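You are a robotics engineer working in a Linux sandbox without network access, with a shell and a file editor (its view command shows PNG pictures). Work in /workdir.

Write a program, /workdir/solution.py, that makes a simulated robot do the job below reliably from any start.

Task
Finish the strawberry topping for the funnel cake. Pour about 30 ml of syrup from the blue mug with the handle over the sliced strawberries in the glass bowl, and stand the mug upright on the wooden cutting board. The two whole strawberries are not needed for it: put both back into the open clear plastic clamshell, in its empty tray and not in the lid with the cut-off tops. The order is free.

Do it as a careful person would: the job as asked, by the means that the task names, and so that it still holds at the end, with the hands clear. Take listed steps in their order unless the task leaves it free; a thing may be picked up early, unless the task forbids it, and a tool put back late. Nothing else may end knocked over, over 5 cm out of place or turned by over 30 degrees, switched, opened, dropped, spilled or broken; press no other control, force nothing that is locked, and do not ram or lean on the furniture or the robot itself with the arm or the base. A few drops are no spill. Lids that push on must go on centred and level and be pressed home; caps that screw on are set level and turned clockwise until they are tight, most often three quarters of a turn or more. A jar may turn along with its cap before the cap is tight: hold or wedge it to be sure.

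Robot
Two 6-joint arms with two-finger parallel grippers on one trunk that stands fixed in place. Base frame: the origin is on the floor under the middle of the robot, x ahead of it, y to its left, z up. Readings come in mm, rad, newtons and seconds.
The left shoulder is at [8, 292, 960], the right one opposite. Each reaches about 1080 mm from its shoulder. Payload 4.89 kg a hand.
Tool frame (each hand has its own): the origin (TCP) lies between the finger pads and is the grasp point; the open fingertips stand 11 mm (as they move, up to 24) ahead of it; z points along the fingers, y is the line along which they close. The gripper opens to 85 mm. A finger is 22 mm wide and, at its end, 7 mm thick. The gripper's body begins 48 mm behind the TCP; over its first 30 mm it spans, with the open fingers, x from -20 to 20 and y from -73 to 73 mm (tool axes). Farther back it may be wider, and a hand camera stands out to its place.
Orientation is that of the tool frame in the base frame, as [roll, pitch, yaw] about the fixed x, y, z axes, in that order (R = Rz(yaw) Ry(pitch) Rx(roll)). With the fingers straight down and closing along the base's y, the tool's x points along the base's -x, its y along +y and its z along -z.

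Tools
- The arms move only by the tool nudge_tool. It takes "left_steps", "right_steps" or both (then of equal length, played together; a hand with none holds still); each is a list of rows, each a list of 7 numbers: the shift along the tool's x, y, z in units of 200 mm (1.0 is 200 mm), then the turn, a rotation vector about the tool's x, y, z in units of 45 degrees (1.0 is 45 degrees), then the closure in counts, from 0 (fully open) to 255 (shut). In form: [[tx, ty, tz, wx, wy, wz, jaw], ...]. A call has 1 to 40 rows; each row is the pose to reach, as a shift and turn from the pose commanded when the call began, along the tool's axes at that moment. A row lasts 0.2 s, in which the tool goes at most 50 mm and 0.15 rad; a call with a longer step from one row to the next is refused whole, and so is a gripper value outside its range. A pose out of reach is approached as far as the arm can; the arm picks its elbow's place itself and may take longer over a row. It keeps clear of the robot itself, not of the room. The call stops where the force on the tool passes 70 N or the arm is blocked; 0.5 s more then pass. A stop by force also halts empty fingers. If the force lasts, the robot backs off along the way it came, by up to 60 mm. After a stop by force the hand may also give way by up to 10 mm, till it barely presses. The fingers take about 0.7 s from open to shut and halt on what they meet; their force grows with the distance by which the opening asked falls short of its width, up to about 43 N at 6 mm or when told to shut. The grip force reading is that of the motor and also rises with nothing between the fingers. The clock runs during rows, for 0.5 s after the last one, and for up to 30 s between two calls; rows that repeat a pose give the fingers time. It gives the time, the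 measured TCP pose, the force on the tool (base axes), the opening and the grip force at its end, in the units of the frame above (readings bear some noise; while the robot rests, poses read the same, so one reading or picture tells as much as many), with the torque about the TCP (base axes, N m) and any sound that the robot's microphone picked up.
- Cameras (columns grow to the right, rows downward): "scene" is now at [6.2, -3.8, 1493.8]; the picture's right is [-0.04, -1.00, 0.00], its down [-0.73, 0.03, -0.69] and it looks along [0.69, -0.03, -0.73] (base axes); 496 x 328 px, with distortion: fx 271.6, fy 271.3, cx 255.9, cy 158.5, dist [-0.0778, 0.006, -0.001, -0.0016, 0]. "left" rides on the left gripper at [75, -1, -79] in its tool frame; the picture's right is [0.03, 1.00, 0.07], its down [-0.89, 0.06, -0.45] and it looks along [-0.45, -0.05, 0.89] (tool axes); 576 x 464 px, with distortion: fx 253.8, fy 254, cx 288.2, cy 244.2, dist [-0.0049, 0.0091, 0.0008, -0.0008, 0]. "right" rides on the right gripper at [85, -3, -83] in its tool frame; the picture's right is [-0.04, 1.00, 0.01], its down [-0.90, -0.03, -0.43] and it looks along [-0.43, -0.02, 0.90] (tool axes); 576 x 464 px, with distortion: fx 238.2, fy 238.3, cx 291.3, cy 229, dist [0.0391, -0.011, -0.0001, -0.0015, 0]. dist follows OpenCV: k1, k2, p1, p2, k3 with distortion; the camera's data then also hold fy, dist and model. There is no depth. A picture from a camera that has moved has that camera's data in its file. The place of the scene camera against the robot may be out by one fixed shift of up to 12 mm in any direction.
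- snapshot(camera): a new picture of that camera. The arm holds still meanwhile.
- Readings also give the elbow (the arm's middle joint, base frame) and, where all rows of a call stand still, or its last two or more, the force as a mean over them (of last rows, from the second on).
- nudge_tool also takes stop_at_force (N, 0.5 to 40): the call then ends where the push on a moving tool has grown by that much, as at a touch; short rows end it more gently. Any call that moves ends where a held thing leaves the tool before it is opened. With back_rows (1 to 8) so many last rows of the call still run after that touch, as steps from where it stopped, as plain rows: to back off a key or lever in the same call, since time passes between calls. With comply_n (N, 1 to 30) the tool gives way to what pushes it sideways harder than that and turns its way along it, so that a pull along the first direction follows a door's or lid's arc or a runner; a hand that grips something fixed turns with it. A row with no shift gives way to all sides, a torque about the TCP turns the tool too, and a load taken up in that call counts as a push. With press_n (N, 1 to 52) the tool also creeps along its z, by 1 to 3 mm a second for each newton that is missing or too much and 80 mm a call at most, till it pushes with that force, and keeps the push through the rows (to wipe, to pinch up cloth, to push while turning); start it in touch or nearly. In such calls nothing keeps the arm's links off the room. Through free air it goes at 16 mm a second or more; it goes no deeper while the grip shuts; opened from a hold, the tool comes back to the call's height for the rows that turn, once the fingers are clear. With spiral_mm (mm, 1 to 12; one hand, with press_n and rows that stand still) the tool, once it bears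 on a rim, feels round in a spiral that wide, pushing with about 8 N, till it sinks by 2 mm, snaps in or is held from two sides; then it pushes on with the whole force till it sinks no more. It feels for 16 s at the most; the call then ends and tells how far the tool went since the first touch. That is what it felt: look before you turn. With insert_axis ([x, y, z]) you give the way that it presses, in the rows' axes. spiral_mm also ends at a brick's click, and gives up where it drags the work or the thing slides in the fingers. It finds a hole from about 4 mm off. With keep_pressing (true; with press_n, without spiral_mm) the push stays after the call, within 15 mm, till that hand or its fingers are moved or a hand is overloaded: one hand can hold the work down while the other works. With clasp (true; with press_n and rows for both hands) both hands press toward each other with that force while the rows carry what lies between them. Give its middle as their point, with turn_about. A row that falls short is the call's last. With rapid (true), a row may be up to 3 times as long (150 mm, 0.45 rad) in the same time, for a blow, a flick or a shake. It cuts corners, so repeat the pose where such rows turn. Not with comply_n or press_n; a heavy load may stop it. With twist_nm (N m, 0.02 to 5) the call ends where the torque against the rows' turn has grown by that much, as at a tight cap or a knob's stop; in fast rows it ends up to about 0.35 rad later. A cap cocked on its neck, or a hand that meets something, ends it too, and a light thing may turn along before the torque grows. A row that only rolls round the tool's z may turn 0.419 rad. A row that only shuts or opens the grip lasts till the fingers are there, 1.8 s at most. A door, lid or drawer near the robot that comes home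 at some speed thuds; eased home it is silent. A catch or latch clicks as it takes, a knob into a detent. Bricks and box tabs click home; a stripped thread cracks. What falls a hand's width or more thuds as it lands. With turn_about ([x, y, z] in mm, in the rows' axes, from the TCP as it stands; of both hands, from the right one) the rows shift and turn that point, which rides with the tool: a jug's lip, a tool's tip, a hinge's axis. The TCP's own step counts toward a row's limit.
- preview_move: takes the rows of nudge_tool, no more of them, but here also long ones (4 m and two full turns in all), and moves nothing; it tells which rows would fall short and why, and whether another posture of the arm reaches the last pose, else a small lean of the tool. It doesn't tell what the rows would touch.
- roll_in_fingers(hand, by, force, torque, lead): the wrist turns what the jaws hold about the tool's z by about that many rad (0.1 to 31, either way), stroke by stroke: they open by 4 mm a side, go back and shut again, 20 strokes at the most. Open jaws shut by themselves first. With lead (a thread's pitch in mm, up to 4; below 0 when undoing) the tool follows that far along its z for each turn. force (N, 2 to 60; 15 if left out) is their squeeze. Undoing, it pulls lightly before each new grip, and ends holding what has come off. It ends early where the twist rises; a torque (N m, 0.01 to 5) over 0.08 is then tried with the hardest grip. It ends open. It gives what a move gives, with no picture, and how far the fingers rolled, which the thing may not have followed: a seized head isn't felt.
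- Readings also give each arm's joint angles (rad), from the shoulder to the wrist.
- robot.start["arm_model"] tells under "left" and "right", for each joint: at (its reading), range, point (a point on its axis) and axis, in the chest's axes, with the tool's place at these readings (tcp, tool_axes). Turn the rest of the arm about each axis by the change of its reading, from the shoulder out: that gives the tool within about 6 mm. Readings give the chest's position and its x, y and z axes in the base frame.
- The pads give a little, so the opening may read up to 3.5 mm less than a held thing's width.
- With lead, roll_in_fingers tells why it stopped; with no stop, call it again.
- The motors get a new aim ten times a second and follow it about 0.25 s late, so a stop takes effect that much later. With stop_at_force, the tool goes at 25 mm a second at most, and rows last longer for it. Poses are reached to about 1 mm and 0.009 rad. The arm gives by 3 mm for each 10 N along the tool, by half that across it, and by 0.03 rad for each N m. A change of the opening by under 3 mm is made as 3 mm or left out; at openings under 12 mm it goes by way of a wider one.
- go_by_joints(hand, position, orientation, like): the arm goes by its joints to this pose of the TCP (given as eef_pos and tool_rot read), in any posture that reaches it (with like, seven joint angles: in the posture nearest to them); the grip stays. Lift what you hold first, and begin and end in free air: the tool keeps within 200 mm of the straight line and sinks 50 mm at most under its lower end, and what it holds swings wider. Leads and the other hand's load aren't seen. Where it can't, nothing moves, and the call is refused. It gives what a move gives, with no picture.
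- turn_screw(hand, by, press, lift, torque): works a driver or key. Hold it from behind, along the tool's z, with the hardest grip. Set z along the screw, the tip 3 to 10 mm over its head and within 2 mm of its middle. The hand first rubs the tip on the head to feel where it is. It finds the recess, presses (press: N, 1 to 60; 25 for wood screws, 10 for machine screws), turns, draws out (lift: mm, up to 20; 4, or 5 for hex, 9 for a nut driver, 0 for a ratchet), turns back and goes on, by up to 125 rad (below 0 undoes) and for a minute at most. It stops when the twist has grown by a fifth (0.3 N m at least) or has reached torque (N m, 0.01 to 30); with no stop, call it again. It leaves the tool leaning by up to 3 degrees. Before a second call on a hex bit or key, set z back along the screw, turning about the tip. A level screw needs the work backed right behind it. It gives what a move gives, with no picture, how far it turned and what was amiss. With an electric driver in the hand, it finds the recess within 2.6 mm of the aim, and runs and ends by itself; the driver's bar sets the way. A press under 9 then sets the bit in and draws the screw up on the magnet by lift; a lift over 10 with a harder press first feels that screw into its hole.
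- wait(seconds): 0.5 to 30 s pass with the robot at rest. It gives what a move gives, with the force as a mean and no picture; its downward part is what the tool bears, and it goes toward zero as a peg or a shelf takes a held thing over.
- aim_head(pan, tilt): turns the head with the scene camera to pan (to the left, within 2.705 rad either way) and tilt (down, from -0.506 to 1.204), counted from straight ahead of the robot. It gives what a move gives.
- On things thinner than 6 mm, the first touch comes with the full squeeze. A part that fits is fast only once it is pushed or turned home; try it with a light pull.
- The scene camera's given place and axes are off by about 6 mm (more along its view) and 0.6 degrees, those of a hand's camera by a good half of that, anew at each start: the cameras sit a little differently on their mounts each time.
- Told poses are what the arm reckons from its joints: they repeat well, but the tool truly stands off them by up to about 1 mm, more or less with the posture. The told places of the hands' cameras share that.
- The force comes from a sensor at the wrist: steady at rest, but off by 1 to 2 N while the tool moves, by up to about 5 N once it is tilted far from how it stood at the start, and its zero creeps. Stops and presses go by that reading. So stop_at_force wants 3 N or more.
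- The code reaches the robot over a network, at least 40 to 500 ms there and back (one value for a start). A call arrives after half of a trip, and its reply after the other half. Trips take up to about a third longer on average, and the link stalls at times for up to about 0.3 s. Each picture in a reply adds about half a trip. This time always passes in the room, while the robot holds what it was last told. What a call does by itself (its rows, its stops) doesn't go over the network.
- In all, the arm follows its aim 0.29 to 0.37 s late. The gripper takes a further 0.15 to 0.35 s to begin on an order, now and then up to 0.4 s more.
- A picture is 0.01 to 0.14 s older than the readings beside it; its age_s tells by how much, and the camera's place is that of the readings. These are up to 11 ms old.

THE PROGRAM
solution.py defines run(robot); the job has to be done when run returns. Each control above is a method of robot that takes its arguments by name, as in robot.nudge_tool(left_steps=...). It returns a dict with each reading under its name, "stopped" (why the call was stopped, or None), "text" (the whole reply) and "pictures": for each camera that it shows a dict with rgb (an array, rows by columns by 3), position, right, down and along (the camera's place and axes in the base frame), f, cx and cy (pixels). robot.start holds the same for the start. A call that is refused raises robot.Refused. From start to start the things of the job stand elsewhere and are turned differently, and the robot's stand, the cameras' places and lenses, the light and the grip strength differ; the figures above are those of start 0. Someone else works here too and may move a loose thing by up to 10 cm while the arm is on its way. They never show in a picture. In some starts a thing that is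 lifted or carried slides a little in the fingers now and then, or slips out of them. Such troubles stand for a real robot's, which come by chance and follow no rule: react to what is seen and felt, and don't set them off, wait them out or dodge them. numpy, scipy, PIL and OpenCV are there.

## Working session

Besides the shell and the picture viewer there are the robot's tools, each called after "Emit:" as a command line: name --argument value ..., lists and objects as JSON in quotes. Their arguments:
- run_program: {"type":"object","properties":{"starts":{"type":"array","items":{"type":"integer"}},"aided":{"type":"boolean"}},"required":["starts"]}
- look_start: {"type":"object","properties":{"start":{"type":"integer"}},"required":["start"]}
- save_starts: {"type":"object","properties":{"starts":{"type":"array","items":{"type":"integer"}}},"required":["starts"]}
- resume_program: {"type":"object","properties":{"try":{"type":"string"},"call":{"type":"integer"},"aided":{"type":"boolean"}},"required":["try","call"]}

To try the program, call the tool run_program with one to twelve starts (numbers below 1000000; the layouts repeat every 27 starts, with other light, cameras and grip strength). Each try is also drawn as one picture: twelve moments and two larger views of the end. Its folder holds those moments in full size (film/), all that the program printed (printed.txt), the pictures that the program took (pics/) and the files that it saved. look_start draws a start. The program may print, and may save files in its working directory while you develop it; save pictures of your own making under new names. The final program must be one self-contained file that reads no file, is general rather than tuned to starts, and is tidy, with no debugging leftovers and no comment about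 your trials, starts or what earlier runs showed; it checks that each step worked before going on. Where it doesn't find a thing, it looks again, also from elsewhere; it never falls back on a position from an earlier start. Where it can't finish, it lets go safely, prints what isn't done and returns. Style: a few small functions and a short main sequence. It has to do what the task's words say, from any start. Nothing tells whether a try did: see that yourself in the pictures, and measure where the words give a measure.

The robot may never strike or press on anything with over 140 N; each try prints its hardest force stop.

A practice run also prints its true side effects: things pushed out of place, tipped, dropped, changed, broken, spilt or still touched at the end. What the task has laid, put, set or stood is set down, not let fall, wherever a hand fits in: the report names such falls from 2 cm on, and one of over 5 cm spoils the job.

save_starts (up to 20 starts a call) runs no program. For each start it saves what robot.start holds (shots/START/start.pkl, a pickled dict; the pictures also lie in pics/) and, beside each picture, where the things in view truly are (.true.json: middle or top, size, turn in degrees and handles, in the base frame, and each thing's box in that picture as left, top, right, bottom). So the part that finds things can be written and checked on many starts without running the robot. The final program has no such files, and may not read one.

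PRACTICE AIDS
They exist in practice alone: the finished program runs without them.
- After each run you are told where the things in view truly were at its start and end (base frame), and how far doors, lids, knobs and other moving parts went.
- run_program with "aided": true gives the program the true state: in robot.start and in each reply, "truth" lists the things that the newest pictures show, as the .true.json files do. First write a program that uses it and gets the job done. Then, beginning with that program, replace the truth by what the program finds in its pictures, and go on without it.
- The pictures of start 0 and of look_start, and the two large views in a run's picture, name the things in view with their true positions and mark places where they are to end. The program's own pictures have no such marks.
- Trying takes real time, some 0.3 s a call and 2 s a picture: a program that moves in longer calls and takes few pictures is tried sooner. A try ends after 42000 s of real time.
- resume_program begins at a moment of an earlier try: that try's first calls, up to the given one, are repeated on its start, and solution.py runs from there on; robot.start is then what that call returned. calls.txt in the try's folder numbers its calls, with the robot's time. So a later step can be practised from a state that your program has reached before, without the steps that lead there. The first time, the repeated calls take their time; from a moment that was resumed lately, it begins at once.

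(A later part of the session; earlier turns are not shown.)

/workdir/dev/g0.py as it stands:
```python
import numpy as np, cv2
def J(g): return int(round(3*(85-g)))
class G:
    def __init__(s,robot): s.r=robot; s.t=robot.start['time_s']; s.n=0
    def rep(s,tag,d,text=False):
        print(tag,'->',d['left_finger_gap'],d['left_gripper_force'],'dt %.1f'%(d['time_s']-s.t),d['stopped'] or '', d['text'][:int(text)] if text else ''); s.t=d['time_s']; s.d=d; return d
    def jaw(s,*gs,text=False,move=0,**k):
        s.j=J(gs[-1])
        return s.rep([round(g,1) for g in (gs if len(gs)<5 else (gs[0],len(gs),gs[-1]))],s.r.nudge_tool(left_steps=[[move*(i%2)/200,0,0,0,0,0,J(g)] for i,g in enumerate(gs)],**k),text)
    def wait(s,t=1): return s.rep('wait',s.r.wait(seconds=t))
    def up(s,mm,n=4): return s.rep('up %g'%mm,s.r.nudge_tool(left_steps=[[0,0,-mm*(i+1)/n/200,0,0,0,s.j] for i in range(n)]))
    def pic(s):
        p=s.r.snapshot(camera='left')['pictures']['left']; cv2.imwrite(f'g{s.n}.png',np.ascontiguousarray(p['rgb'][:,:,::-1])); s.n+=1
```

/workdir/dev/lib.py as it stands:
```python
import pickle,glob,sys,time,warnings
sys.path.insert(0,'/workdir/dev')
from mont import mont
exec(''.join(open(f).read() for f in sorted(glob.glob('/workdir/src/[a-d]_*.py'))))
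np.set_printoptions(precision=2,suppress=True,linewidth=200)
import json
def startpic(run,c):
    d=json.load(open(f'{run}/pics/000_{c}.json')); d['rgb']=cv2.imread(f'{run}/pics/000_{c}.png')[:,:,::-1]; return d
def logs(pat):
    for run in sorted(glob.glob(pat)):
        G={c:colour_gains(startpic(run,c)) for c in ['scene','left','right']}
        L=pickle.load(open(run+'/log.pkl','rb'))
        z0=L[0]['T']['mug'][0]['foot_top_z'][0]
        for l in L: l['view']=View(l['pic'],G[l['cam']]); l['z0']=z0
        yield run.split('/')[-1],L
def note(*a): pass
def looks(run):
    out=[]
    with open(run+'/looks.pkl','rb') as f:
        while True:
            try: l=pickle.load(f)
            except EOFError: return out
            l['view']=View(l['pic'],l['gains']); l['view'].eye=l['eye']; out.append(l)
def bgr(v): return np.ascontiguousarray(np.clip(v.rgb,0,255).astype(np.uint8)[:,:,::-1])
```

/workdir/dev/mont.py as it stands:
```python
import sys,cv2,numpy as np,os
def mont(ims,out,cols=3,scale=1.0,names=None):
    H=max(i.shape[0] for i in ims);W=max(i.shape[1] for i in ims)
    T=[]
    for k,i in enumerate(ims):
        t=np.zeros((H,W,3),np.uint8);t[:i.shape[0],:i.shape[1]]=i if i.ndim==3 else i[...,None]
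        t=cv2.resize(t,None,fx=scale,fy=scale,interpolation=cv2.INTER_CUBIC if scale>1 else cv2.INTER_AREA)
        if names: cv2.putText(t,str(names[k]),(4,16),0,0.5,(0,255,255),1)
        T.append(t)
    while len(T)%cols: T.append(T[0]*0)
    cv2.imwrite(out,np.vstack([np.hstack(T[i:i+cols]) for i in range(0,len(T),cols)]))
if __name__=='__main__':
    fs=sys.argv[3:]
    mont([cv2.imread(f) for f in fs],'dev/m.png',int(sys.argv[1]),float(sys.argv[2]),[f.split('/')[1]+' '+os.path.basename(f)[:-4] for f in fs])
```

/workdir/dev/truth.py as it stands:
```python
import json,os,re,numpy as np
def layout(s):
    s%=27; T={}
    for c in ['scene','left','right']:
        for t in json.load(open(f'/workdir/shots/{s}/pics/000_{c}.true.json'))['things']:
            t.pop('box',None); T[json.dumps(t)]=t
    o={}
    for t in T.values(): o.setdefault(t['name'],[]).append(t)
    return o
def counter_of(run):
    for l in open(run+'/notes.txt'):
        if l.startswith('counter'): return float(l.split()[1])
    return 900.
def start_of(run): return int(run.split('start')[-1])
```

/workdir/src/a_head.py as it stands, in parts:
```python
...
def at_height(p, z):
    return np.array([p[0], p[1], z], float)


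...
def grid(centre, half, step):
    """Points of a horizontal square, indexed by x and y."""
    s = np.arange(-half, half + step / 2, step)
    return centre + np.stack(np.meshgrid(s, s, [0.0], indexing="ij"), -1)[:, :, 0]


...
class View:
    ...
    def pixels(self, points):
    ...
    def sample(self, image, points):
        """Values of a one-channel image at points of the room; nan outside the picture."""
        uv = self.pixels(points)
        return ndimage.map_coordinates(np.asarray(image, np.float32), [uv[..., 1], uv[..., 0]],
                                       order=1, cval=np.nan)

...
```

```bash
cd /workdir && cat dev/g0.py - > solution.py <<'E'
def run(robot):
    g=G(robot)
    g.jaw(38); g.jaw(32.33); g.jaw(29.33); g.wait(2); g.up(15); g.pic(); g.up(-15)
    g.jaw(36); g.jaw(31.67); g.jaw(28.67); g.wait(2); g.up(15); g.wait(3); g.pic(); g.up(-15)
    g.jaw(36); g.jaw(31.33); g.jaw(28.33); g.wait(1); g.wait(1)
    g.jaw(36); g.jaw(31); g.jaw(28); g.wait(1); g.wait(1)
    g.jaw(36); g.jaw(30.67); g.jaw(27.67); g.wait(1); g.wait(1)
    g.jaw(36); g.jaw(30.33); g.jaw(27.33); g.wait(1); g.pic()
E
```

```text
(no output)
```

Emit:
resume_program --try "015_start82" --call 34

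```text
start 82: the program ran to its end; ended at 126 s after 35 calls; force stops 0; side effects: berry is still touched; picture: runs/017_start82/film.png
truly, at the start (base frame, mm): mug middle [634.0, -481.0, 939.0], turned -90.0 degrees; glass bowl middle [863.0, -68.0, 935.0], turned -87.0 degrees; cutting board top [778.0, -102.0, 910.0], turned -87.0 degrees; strawberry middle [569.0, 32.0, 904.0], turned -87.0 degrees; strawberry clamshell middle [688.0, 274.0, 910.0], turned 116.0 degrees; strawberry middle [407.0, 223.0, 913.0], turned -158.0 degrees; strawberry top middle [589.0, 332.0, 902.0], turned 96.0 degrees; strawberry top middle [562.0, 383.0, 904.0], turned 99.0 degrees; strawberry top middle [586.0, 390.0, 913.0], turned 81.0 degrees; strawberry top middle [607.0, 366.0, 902.0], turned 100.0 degrees; strawberry top middle [644.0, 356.0, 902.0], turned 107.0 degrees; clamshell lid middle [633.0, 388.0, 905.0], turned to 180.0 degrees (shut 0.0, open 180.0)
truly, at the end (base frame, mm): mug middle [634.0, -481.0, 939.0], turned -90.0 degrees; glass bowl middle [863.0, -68.0, 935.0], turned -87.0 degrees; cutting board top [778.0, -102.0, 910.0], turned -87.0 degrees; strawberry middle [569.0, 35.0, 904.0], turned -90.0 degrees; strawberry clamshell middle [688.0, 274.0, 910.0], turned 116.0 degrees; strawberry middle [407.0, 223.0, 913.0], turned -158.0 degrees; strawberry top middle [589.0, 332.0, 902.0], turned 96.0 degrees; strawberry slice middle [862.0, -40.0, 948.0], turned 113.0 degrees; cutting board middle [857.0, -73.0, 901.0], turned -87.0 degrees; strawberry top middle [644.0, 356.0, 902.0], turned 107.0 degrees; strawberry top middle [607.0, 366.0, 902.0], turned 100.0 degrees; strawberry top middle [562.0, 383.0, 904.0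], turned 99.0 degrees; strawberry top middle [586.0, 390.0, 913.0], turned 81.0 degrees; clamshell lid middle [633.0, 388.0, 905.0], turned to 180.0 degrees (shut 0.0, open 180.0); strawberry top middle [645.0, 388.0, 898.0], turned 163.0 degrees; strawberry top middle [622.0, 403.0, 903.0], turned 86.0 degrees
truly, parts that move: clamshell lid turns from 0 (shut) to 180 (open) degrees: 180 at the start, 180 to 180 on the way, 180 at the end
[38] -> 38.4 0.0 dt 1.7  
[32.3] -> 32.5 0.1 dt 1.5  
[29.3] -> 29.7 0.6 dt 1.7  
wait -> 29.7 0.4 dt 2.8  
up 15 -> 29.7 0.2 dt 1.7  
up -15 -> 29.7 0.1 dt 2.2  
[36] -> 36.4 0.1 dt 1.3  
[31.7] -> 31.1 0.1 dt 1.5  
[28.7] -> 29.1 1.1 dt 1.7  
wait -> 29.1 1.1 dt 2.8  
up 15 -> 29.1 1.6 dt 1.7  
wait -> 29.1 1.3 dt 3.7  
up -15 -> 29.1 1.2 dt 2.2  
[36] -> 35.6 0.1 dt 1.5  
[31.3] -> 31.6 0.1 dt 1.3  
[28.3] -> 28.0 4.3 dt 1.7  
wait -> 28.0 4.4 dt 1.8  
wait -> 28.0 4.6 dt 1.8  
[36] -> 36.4 0.0 dt 1.5  
[31] -> 31.1 0.1 dt 1.5  
[28] -> 28.0 4.5 dt 1.8  
wait -> 28.0 4.0 dt 1.7  
wait -> 28.0 4.2 dt 1.8  
[36] -> 36.4 0.2 dt 1.5  
[30.7] -> 30.5 0.0 dt 1.3  
[27.7] -> 28.3 2.8 dt 1.7  
wait -> 28.3 3.0 dt 1.8  
wait -> 28.3 2.8 dt 1.8  
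[36] -> 36.1 0.0 dt 1.5  
[30.3] -> 30.8 0.0 dt 1.5  
[27.3] -> 28.0 4.6 dt 1.7  
wait -> 28.0 3.9 dt 1.8
```

```bash
cd /workdir && cat dev/g0.py - > solution.py <<'E'
def run(robot):
    g=G(robot)
    g.jaw(37,34,31,28); g.pic()
    for x in (28,28,28.33,27.67,27.33,27,27,26.67,26.67,26.33,26):
        g.jaw(x+9,x+6,x+3,x)
    g.pic()
E
python3 - <<'E'
import cv2,numpy as np
ims=[cv2.imread(f'/workdir/runs/017_start82/g{i}.png') for i in range(3)]
cv2.imwrite('/workdir/dev/m.png',np.hstack([(255*(i/255.)**.6).astype(np.uint8) for i in ims]))
E
```

```text
(no output)
```

Emit:
resume_program --try "015_start82" --call 34

```text
start 82: the program ran to its end; ended at 98 s after 14 calls; force stops 0; side effects: berry broken; picture: runs/018_start82/film.png
truly, at the start (base frame, mm): mug middle [634.0, -481.0, 939.0], turned -90.0 degrees; glass bowl middle [863.0, -68.0, 935.0], turned -87.0 degrees; cutting board top [778.0, -102.0, 910.0], turned -87.0 degrees; strawberry middle [569.0, 32.0, 904.0], turned -87.0 degrees; strawberry clamshell middle [688.0, 274.0, 910.0], turned 116.0 degrees; strawberry middle [407.0, 223.0, 913.0], turned -158.0 degrees; strawberry top middle [589.0, 332.0, 902.0], turned 96.0 degrees; strawberry top middle [562.0, 383.0, 904.0], turned 99.0 degrees; strawberry top middle [586.0, 390.0, 913.0], turned 81.0 degrees; strawberry top middle [607.0, 366.0, 902.0], turned 100.0 degrees; strawberry top middle [644.0, 356.0, 902.0], turned 107.0 degrees; clamshell lid middle [633.0, 388.0, 905.0], turned to 180.0 degrees (shut 0.0, open 180.0)
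truly, at the end (base frame, mm): mug middle [634.0, -481.0, 939.0], turned -90.0 degrees; glass bowl middle [863.0, -68.0, 935.0], turned -87.0 degrees; cutting board top [778.0, -102.0, 910.0], turned -87.0 degrees; strawberry middle [570.0, 34.0, 904.0], turned -91.0 degrees; strawberry clamshell middle [688.0, 274.0, 910.0], turned 116.0 degrees; strawberry middle [407.0, 223.0, 913.0], turned -158.0 degrees; strawberry top middle [589.0, 332.0, 902.0], turned 96.0 degrees; strawberry slice middle [862.0, -40.0, 948.0], turned 113.0 degrees; cutting board middle [857.0, -73.0, 901.0], turned -87.0 degrees; strawberry top middle [644.0, 356.0, 902.0], turned 107.0 degrees; strawberry top middle [607.0, 366.0, 902.0], turned 100.0 degrees; strawberry top middle [562.0, 383.0, 904.0], turned 99.0 degrees; strawberry top middle [586.0, 390.0, 913.0], turned 81.0 degrees; clamshell lid middle [633.0, 388.0, 905.0], turned to 180.0 degrees (shut 0.0, open 180.0); strawberry top middle [645.0, 388.0, 898.0], turned 163.0 degrees; strawberry top middle [622.0, 403.0, 903.0], turned 86.0 degrees
truly, parts that move: clamshell lid turns from 0 (shut) to 180 (open) degrees: 180 at the start, 180 to 180 on the way, 180 at the end
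[37, 34, 31, 28] -> 28.0 4.7 dt 2.5  
[37, 34, 31, 28] -> 28.0 5.0 dt 2.7  
[37, 34, 31, 28] -> 28.0 4.6 dt 2.6  
[37.3, 34.3, 31.3, 28.3] -> 28.8 1.5 dt 2.3  
[36.7, 33.7, 30.7, 27.7] -> 28.8 2.2 dt 2.3  
[36.3, 33.3, 30.3, 27.3] -> 28.3 2.2 dt 2.3  
[36, 33, 30, 27] -> 28.3 3.5 dt 2.3  
[36, 33, 30, 27] -> 28.0 4.6 dt 2.3  
[35.7, 32.7, 29.7, 26.7] -> 28.0 5.5 dt 2.6  
[35.7, 32.7, 29.7, 26.7] -> 28.0 5.9 dt 2.5  
[35.3, 32.3, 29.3, 26.3] -> 26.3 0.0 dt 3.0 stopped in row 4 (left hand): the held thing left the tool; the commanded pose is now the measured one 
[35, 32, 29, 26] -> 26.3 0.1 dt 2.3
```

View /workdir/dev/m.png

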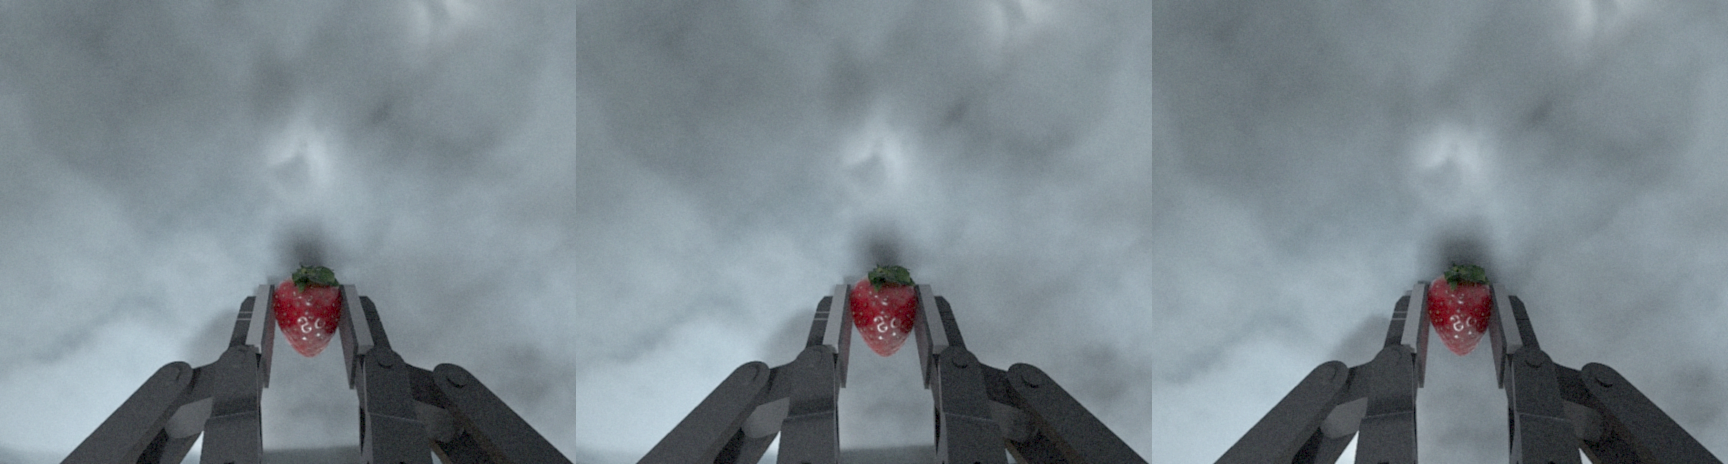

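```bash
cd /workdir && cat > dev/t27.py <<'E'
import glob,sys,re
for r in sorted(glob.glob(sys.argv[1])):
    o=[]
    for l in open(r+'/notes.txt'):
        if l.startswith('fit_mug'): o.append(l.split(']')[2].split()[0][:4]); ax=l.split('[')[2].split(']')[0].split()
        if l.startswith('grip'): o.append('(ax %s sag %s)'%(','.join(ax),l.split(']')[1].split()[0]))
        if l.startswith('bowl at'): w=l.split(); o.append(f'POUR {w[4]} {w[6]}>{w[8]}')
        if l.startswith('TROUBLE') and 'straw' not in l: o.append(l[8:30])
    print(r[5:],*o)
E
python3 dev/t27.py 'runs/015*'; cat dev/t18.py; python3 dev/t18.py 'runs/015*'
```

```text
015_start111 51.6 51.7 52.3 51.7 52.0 52.3 52.2 52.0 (ax 0.3,-0.2 sag -0.16) 52.1 (ax 0.2,-0.3 sag -0.09) POUR 1.01 56.3>61.46 60.0 (ax -0.2,0.1 sag 0.03) 59.9
015_start114 60.7 60.5 61.1 61.1 61.2 61.6 61.5 61.9 (ax 0.,-0.3 sag -0.23) 61.8 (ax 0.2,-0.2 sag -0.24) POUR 1.01 62.16>67.93 72.1 (ax -0.2,0.4 sag -0.01) 70.6
015_start116 51.3 51.5 51.3 51.1 51.1 50.4 51.2 51.4 (ax 0.2,0.1 sag 0.13) 50.7 (ax 0.4,-0.1 sag 0.46) POUR 1.01 55.96>61.1 59.3 (ax -0.3,0. sag 0.26) 59.2
015_start122 58.0 57.8 58.2 57.9 57.7 58.6 58.5 the mug is not where i 57.8 57.8 57.0 57.0 58.2 58.2 58.2 (ax -0.1,-0.3 sag 0.08) 57.4 (ax 0.,0.2 sag 0.44) POUR 1.01 59.85>65.34 66.8 (ax 0.3,-0.4 sag -0.22) 66.6
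015_start123 57.8 57.9 57.1 56.5 56.6 57.2 57.2 57.3 (ax 0.1,-1.3 sag -1.5) 57.4 (ax 0.2,-1.4 sag -1.58) POUR 1.01 59.75>65.23 67.7 (ax -0.2,0.8 sag -1.47) 66.3
015_start124 56.8 stopped in row 1 (left 57.1 56.0 55.8 55.9 54.9 54.8 54.9 (ax 0.3,-0.4 sag -0.01) 54.3 (ax 0.2,-0.2 sag 0.13) POUR 1.01 59.28>64.71 65.8 (ax 0.1,0.1 sag -0.05) 65.3
015_start54 53.7 54.0 54.1 53.8 53.8 54.3 54.2 54.0 (ax 1.,-0.5 sag -0.57) 53.9 (ax 0.8,-0.3 sag -0.57) POUR 1.01 57.62>62.89 61.0 (ax 0.6,-0.2 sag -0.22) 61.2
015_start61 50.0 stopped in row 1 (left 50.1 49.2 49.1 48.9 48.8 48.9 48.8 (ax -0.4,0.6 sag -0.22) 49.0 (ax -0.3,0.3 sag -0.26) POUR 1.01 54.88>59.95 57.3 (ax -1.1,-2.9 sag -3.78) 58.3
015_start64 55.0 55.7 55.6 55.7 55.8 55.7 55.6 55.6 (ax -0.,-1.3 sag -0.6) 55.6 (ax -0.2,-0.8 sag -0.47) POUR 1.01 58.79>64.16 62.8 (ax -0.4,-1.8 sag -1.38) 62.7
015_start66 50.6 50.3 50.6 50.8 50.7 50.2 50.3 50.6 (ax 0.3,0.4 sag -0.12) 50.5 (ax -0.1,0. sag -0.11) POUR 1.01 55.48>60.58 57.9 (ax 0.1,0.7 sag 0.05) 58.4
015_start67 61.6 60.6 60.0 60.0 60.0 60.2 59.9 59.7 (ax 0.2,-0.3 sag -0.11) 61.1 (ax -0.,-0.6 sag -0.38) POUR 1.01 61.77>67.49 67.2 (ax -1.4,-6. sag -5.84) 65.9 only 22 ml are poured  66.6 64.4 64.2 64.2 64.2 (ax 0.1,-0.4 sag -0.01) 63.9 (ax -0.2,-0. sag 0.02) POUR 1.01 65.42>67.94 72.1 (ax -0.2,0.2 sag 0.35) 71.9
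015_start82 54.2 54.1 54.0 54.0 54.0 54.4 54.6 54.4 (ax 0.3,0.2 sag 0.09) 54.6 (ax 0.5,-0.2 sag 0.03) POUR 1.01 57.67>62.94 62.8 (ax 0.1,-0. sag 0.22) 62.2
from lib import *
ims=[];names=[]
for run in sorted(glob.glob(sys.argv[1])):
    ks=[];after=False;bowl=None
    for l in open(run+'/notes.txt'):
        if l.startswith('bowl [') and bowl is None: bowl=np.array(l.split('[')[1].split(']')[0].split(),float)
        if l.startswith('bowl at'): after=True
        if l.startswith('LOOK') and after: ks.append(int(l.split()[1]))
    if not ks: continue
    L=looks(run)
    for k in ks[:2]:
        v=L[k]['view']; g=grid(bowl-15*UP,110,0.75)[::-1,::-1]
        im=np.stack([np.nan_to_num(v.sample(v.rgb[...,c],g)) for c in (2,1,0)],-1).clip(0,255).astype(np.uint8)
        ims.append(np.ascontiguousarray(im));names.append(f'{run[5:]} {k}')
mont(ims,'dev/m.png',6,1.0,names)
```

View /workdir/dev/m.png

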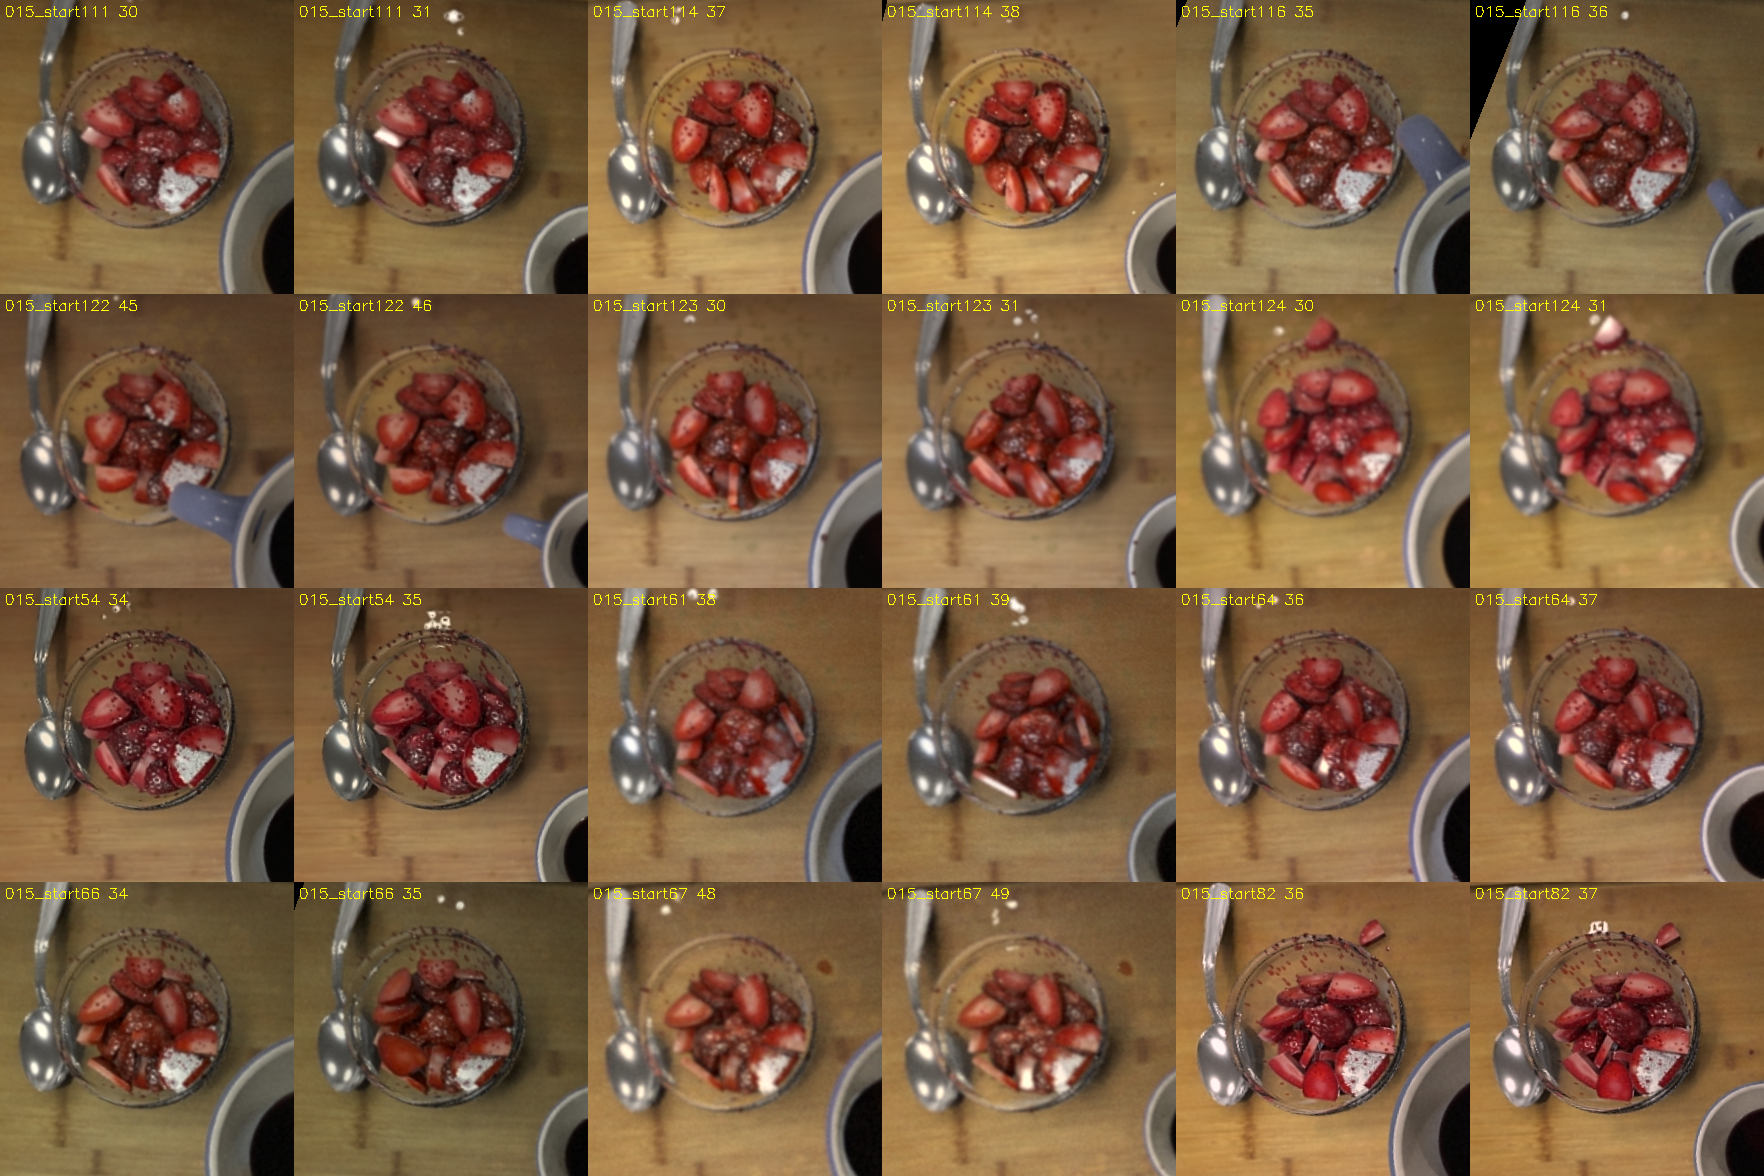

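```bash
cd /workdir && cat > dev/t28.py <<'E'
from lib import *
from truth import *
ims=[];names=[]
for r in sys.argv[1:]:
    run='runs/'+r; L=looks(run); T=layout(start_of(run)); z=counter_of(run)
    bowl=at_height(T['glass bowl'][0]['centre'],z+25); after=False; ks=[]
    for l in open(run+'/notes.txt'):
        if l.startswith('bowl at'): after=True
        if l.startswith('LOOK') and after: ks.append((int(l.split()[1]),l.split('@')[1].split('/')[0]))
    n=0
    for k,t in ks:
        v=L[k]['view']; uv=v.pixels(bowl)
        if 40<uv[0]<536 and 40<uv[1]<330 and n<6:
            g=grid(bowl,150,1.0)[::-1,::-1]; n+=1
            im=np.stack([np.nan_to_num(v.sample(v.rgb[...,c],g)) for c in (2,1,0)],-1).clip(0,255).astype(np.uint8)
            ims.append(np.ascontiguousarray(im));names.append(f'{run[5:]} {k} {t}')
mont(ims,'dev/m.png',6,1.0,names)
E
python3 dev/t28.py 015_start61 015_start116 015_start82 015_start67; grep -n -B12 "mug is not" runs/015_start122/notes.txt | cut -c1-150; ls runs/015_start61/film
```

```text
195-right at [ 439.9 -282.6 1022.7] err [ 0.2 -0.2  0.1] 85.1 0.1 [-0.161, 0.04, 0.0, 1.817, 1.295, 1.309, 0.389] [1.1, -0.5, 0.5] None @262s/48min
196-right at [ 439.7 -282.5  974.1] err [-0.2  0.1  0.5] 85.1 0.0 [-0.161, 0.08, 0.0, 1.906, 1.424, 1.309, 0.389] [1.1, -0.6, 0.6] None @265s/49min
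197-LOOK 29 [] @265s/49min
198-fit_mug [ 440.1 -282.8  997.9] [ 0.4 -0.1] 58.64 87 106 @265s/49min
199-right jaw [0] 78.8 35.7 @268s/50min
200-LOOK 30 [] @268s/50min
201-fit_mug [ 440.1 -282.6  997.8] [0.5 0.1] 58.54 89 106 @268s/50min
202-right at [ 440.  -282.4  989.2] err [ 0.2 -0.1 -0.2] 78.8 35.4 [-0.155, 0.066, 0.0, 1.878, 1.388, 1.314, 0.398] [0.7, -0.7, -3.9] None @269s/50min
203-right at [ 440.  -282.5 1008.9] err [ 0.  -0.1 -0.3] 78.8 35.5 [-0.387, -0.325, 0.0, 2.265, 1.796, 0.97, 1.311] [0.4, -0.1, -3.9] None @272s/51min
204-right at [ 528.2 -264.1 1010.5] err [-0.5 -0.7  1.1] 78.3 35.2 [-0.264, -0.072, 0.0, 2.091, 1.962, 0.963, 1.473] [0.2, -0.1, 0.0] None @275s/51min
205-LOOK 31 [] @275s/51min
206-LOOK 32 [] @275s/52min
207:TROUBLE the mug is not where it was @275s/52min
00_0s.png
01_30s.png
02_59s.png
03_85s.png
04_110s.png
05_138s.png
06_174s.png
07_220s.png
08_280s.png
09_350s.png
10_441s.png
11_547s.png
```

View /workdir/dev/m.png

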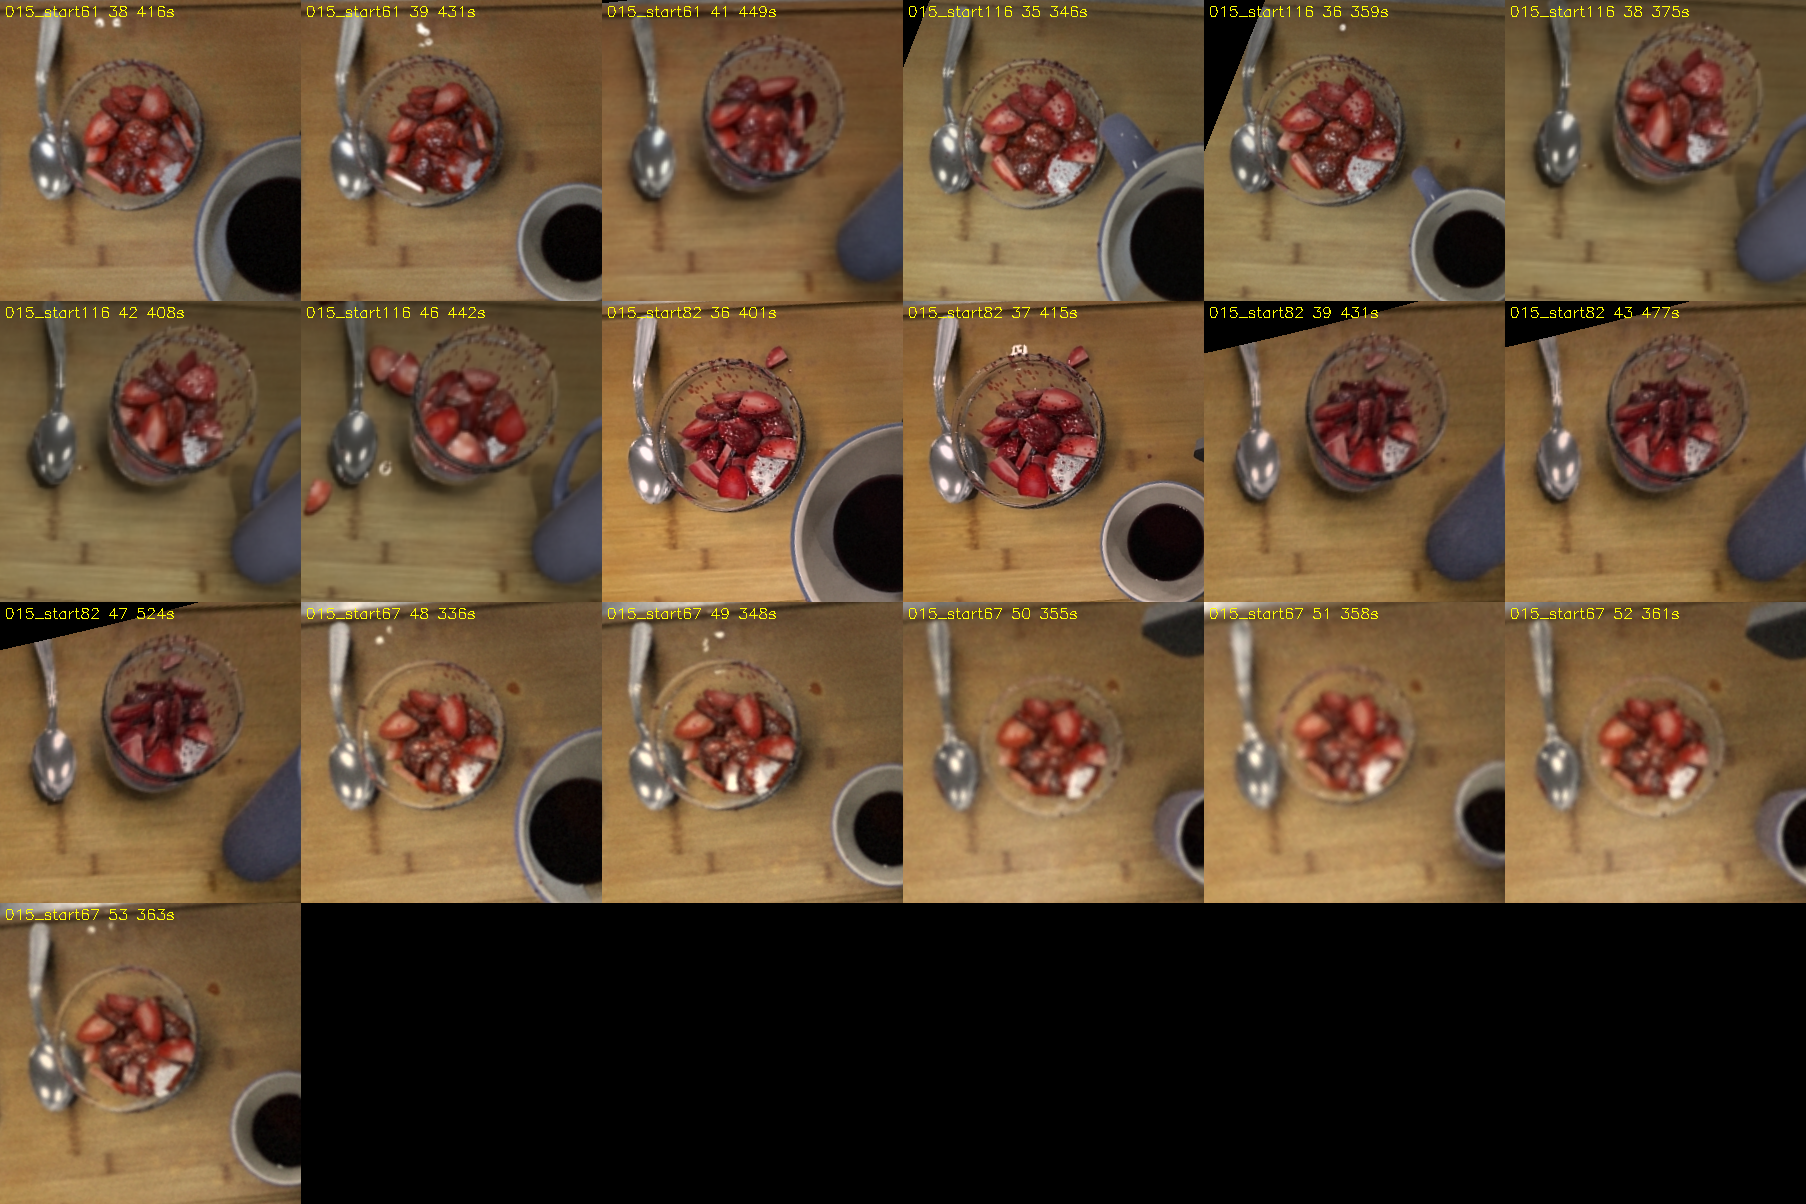

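```bash
cd /workdir && python3 -c "
import cv2
im=cv2.imread('runs/015_start61/film.png'); print(im.shape)
"
```

```text
(1000, 1280, 3)
```

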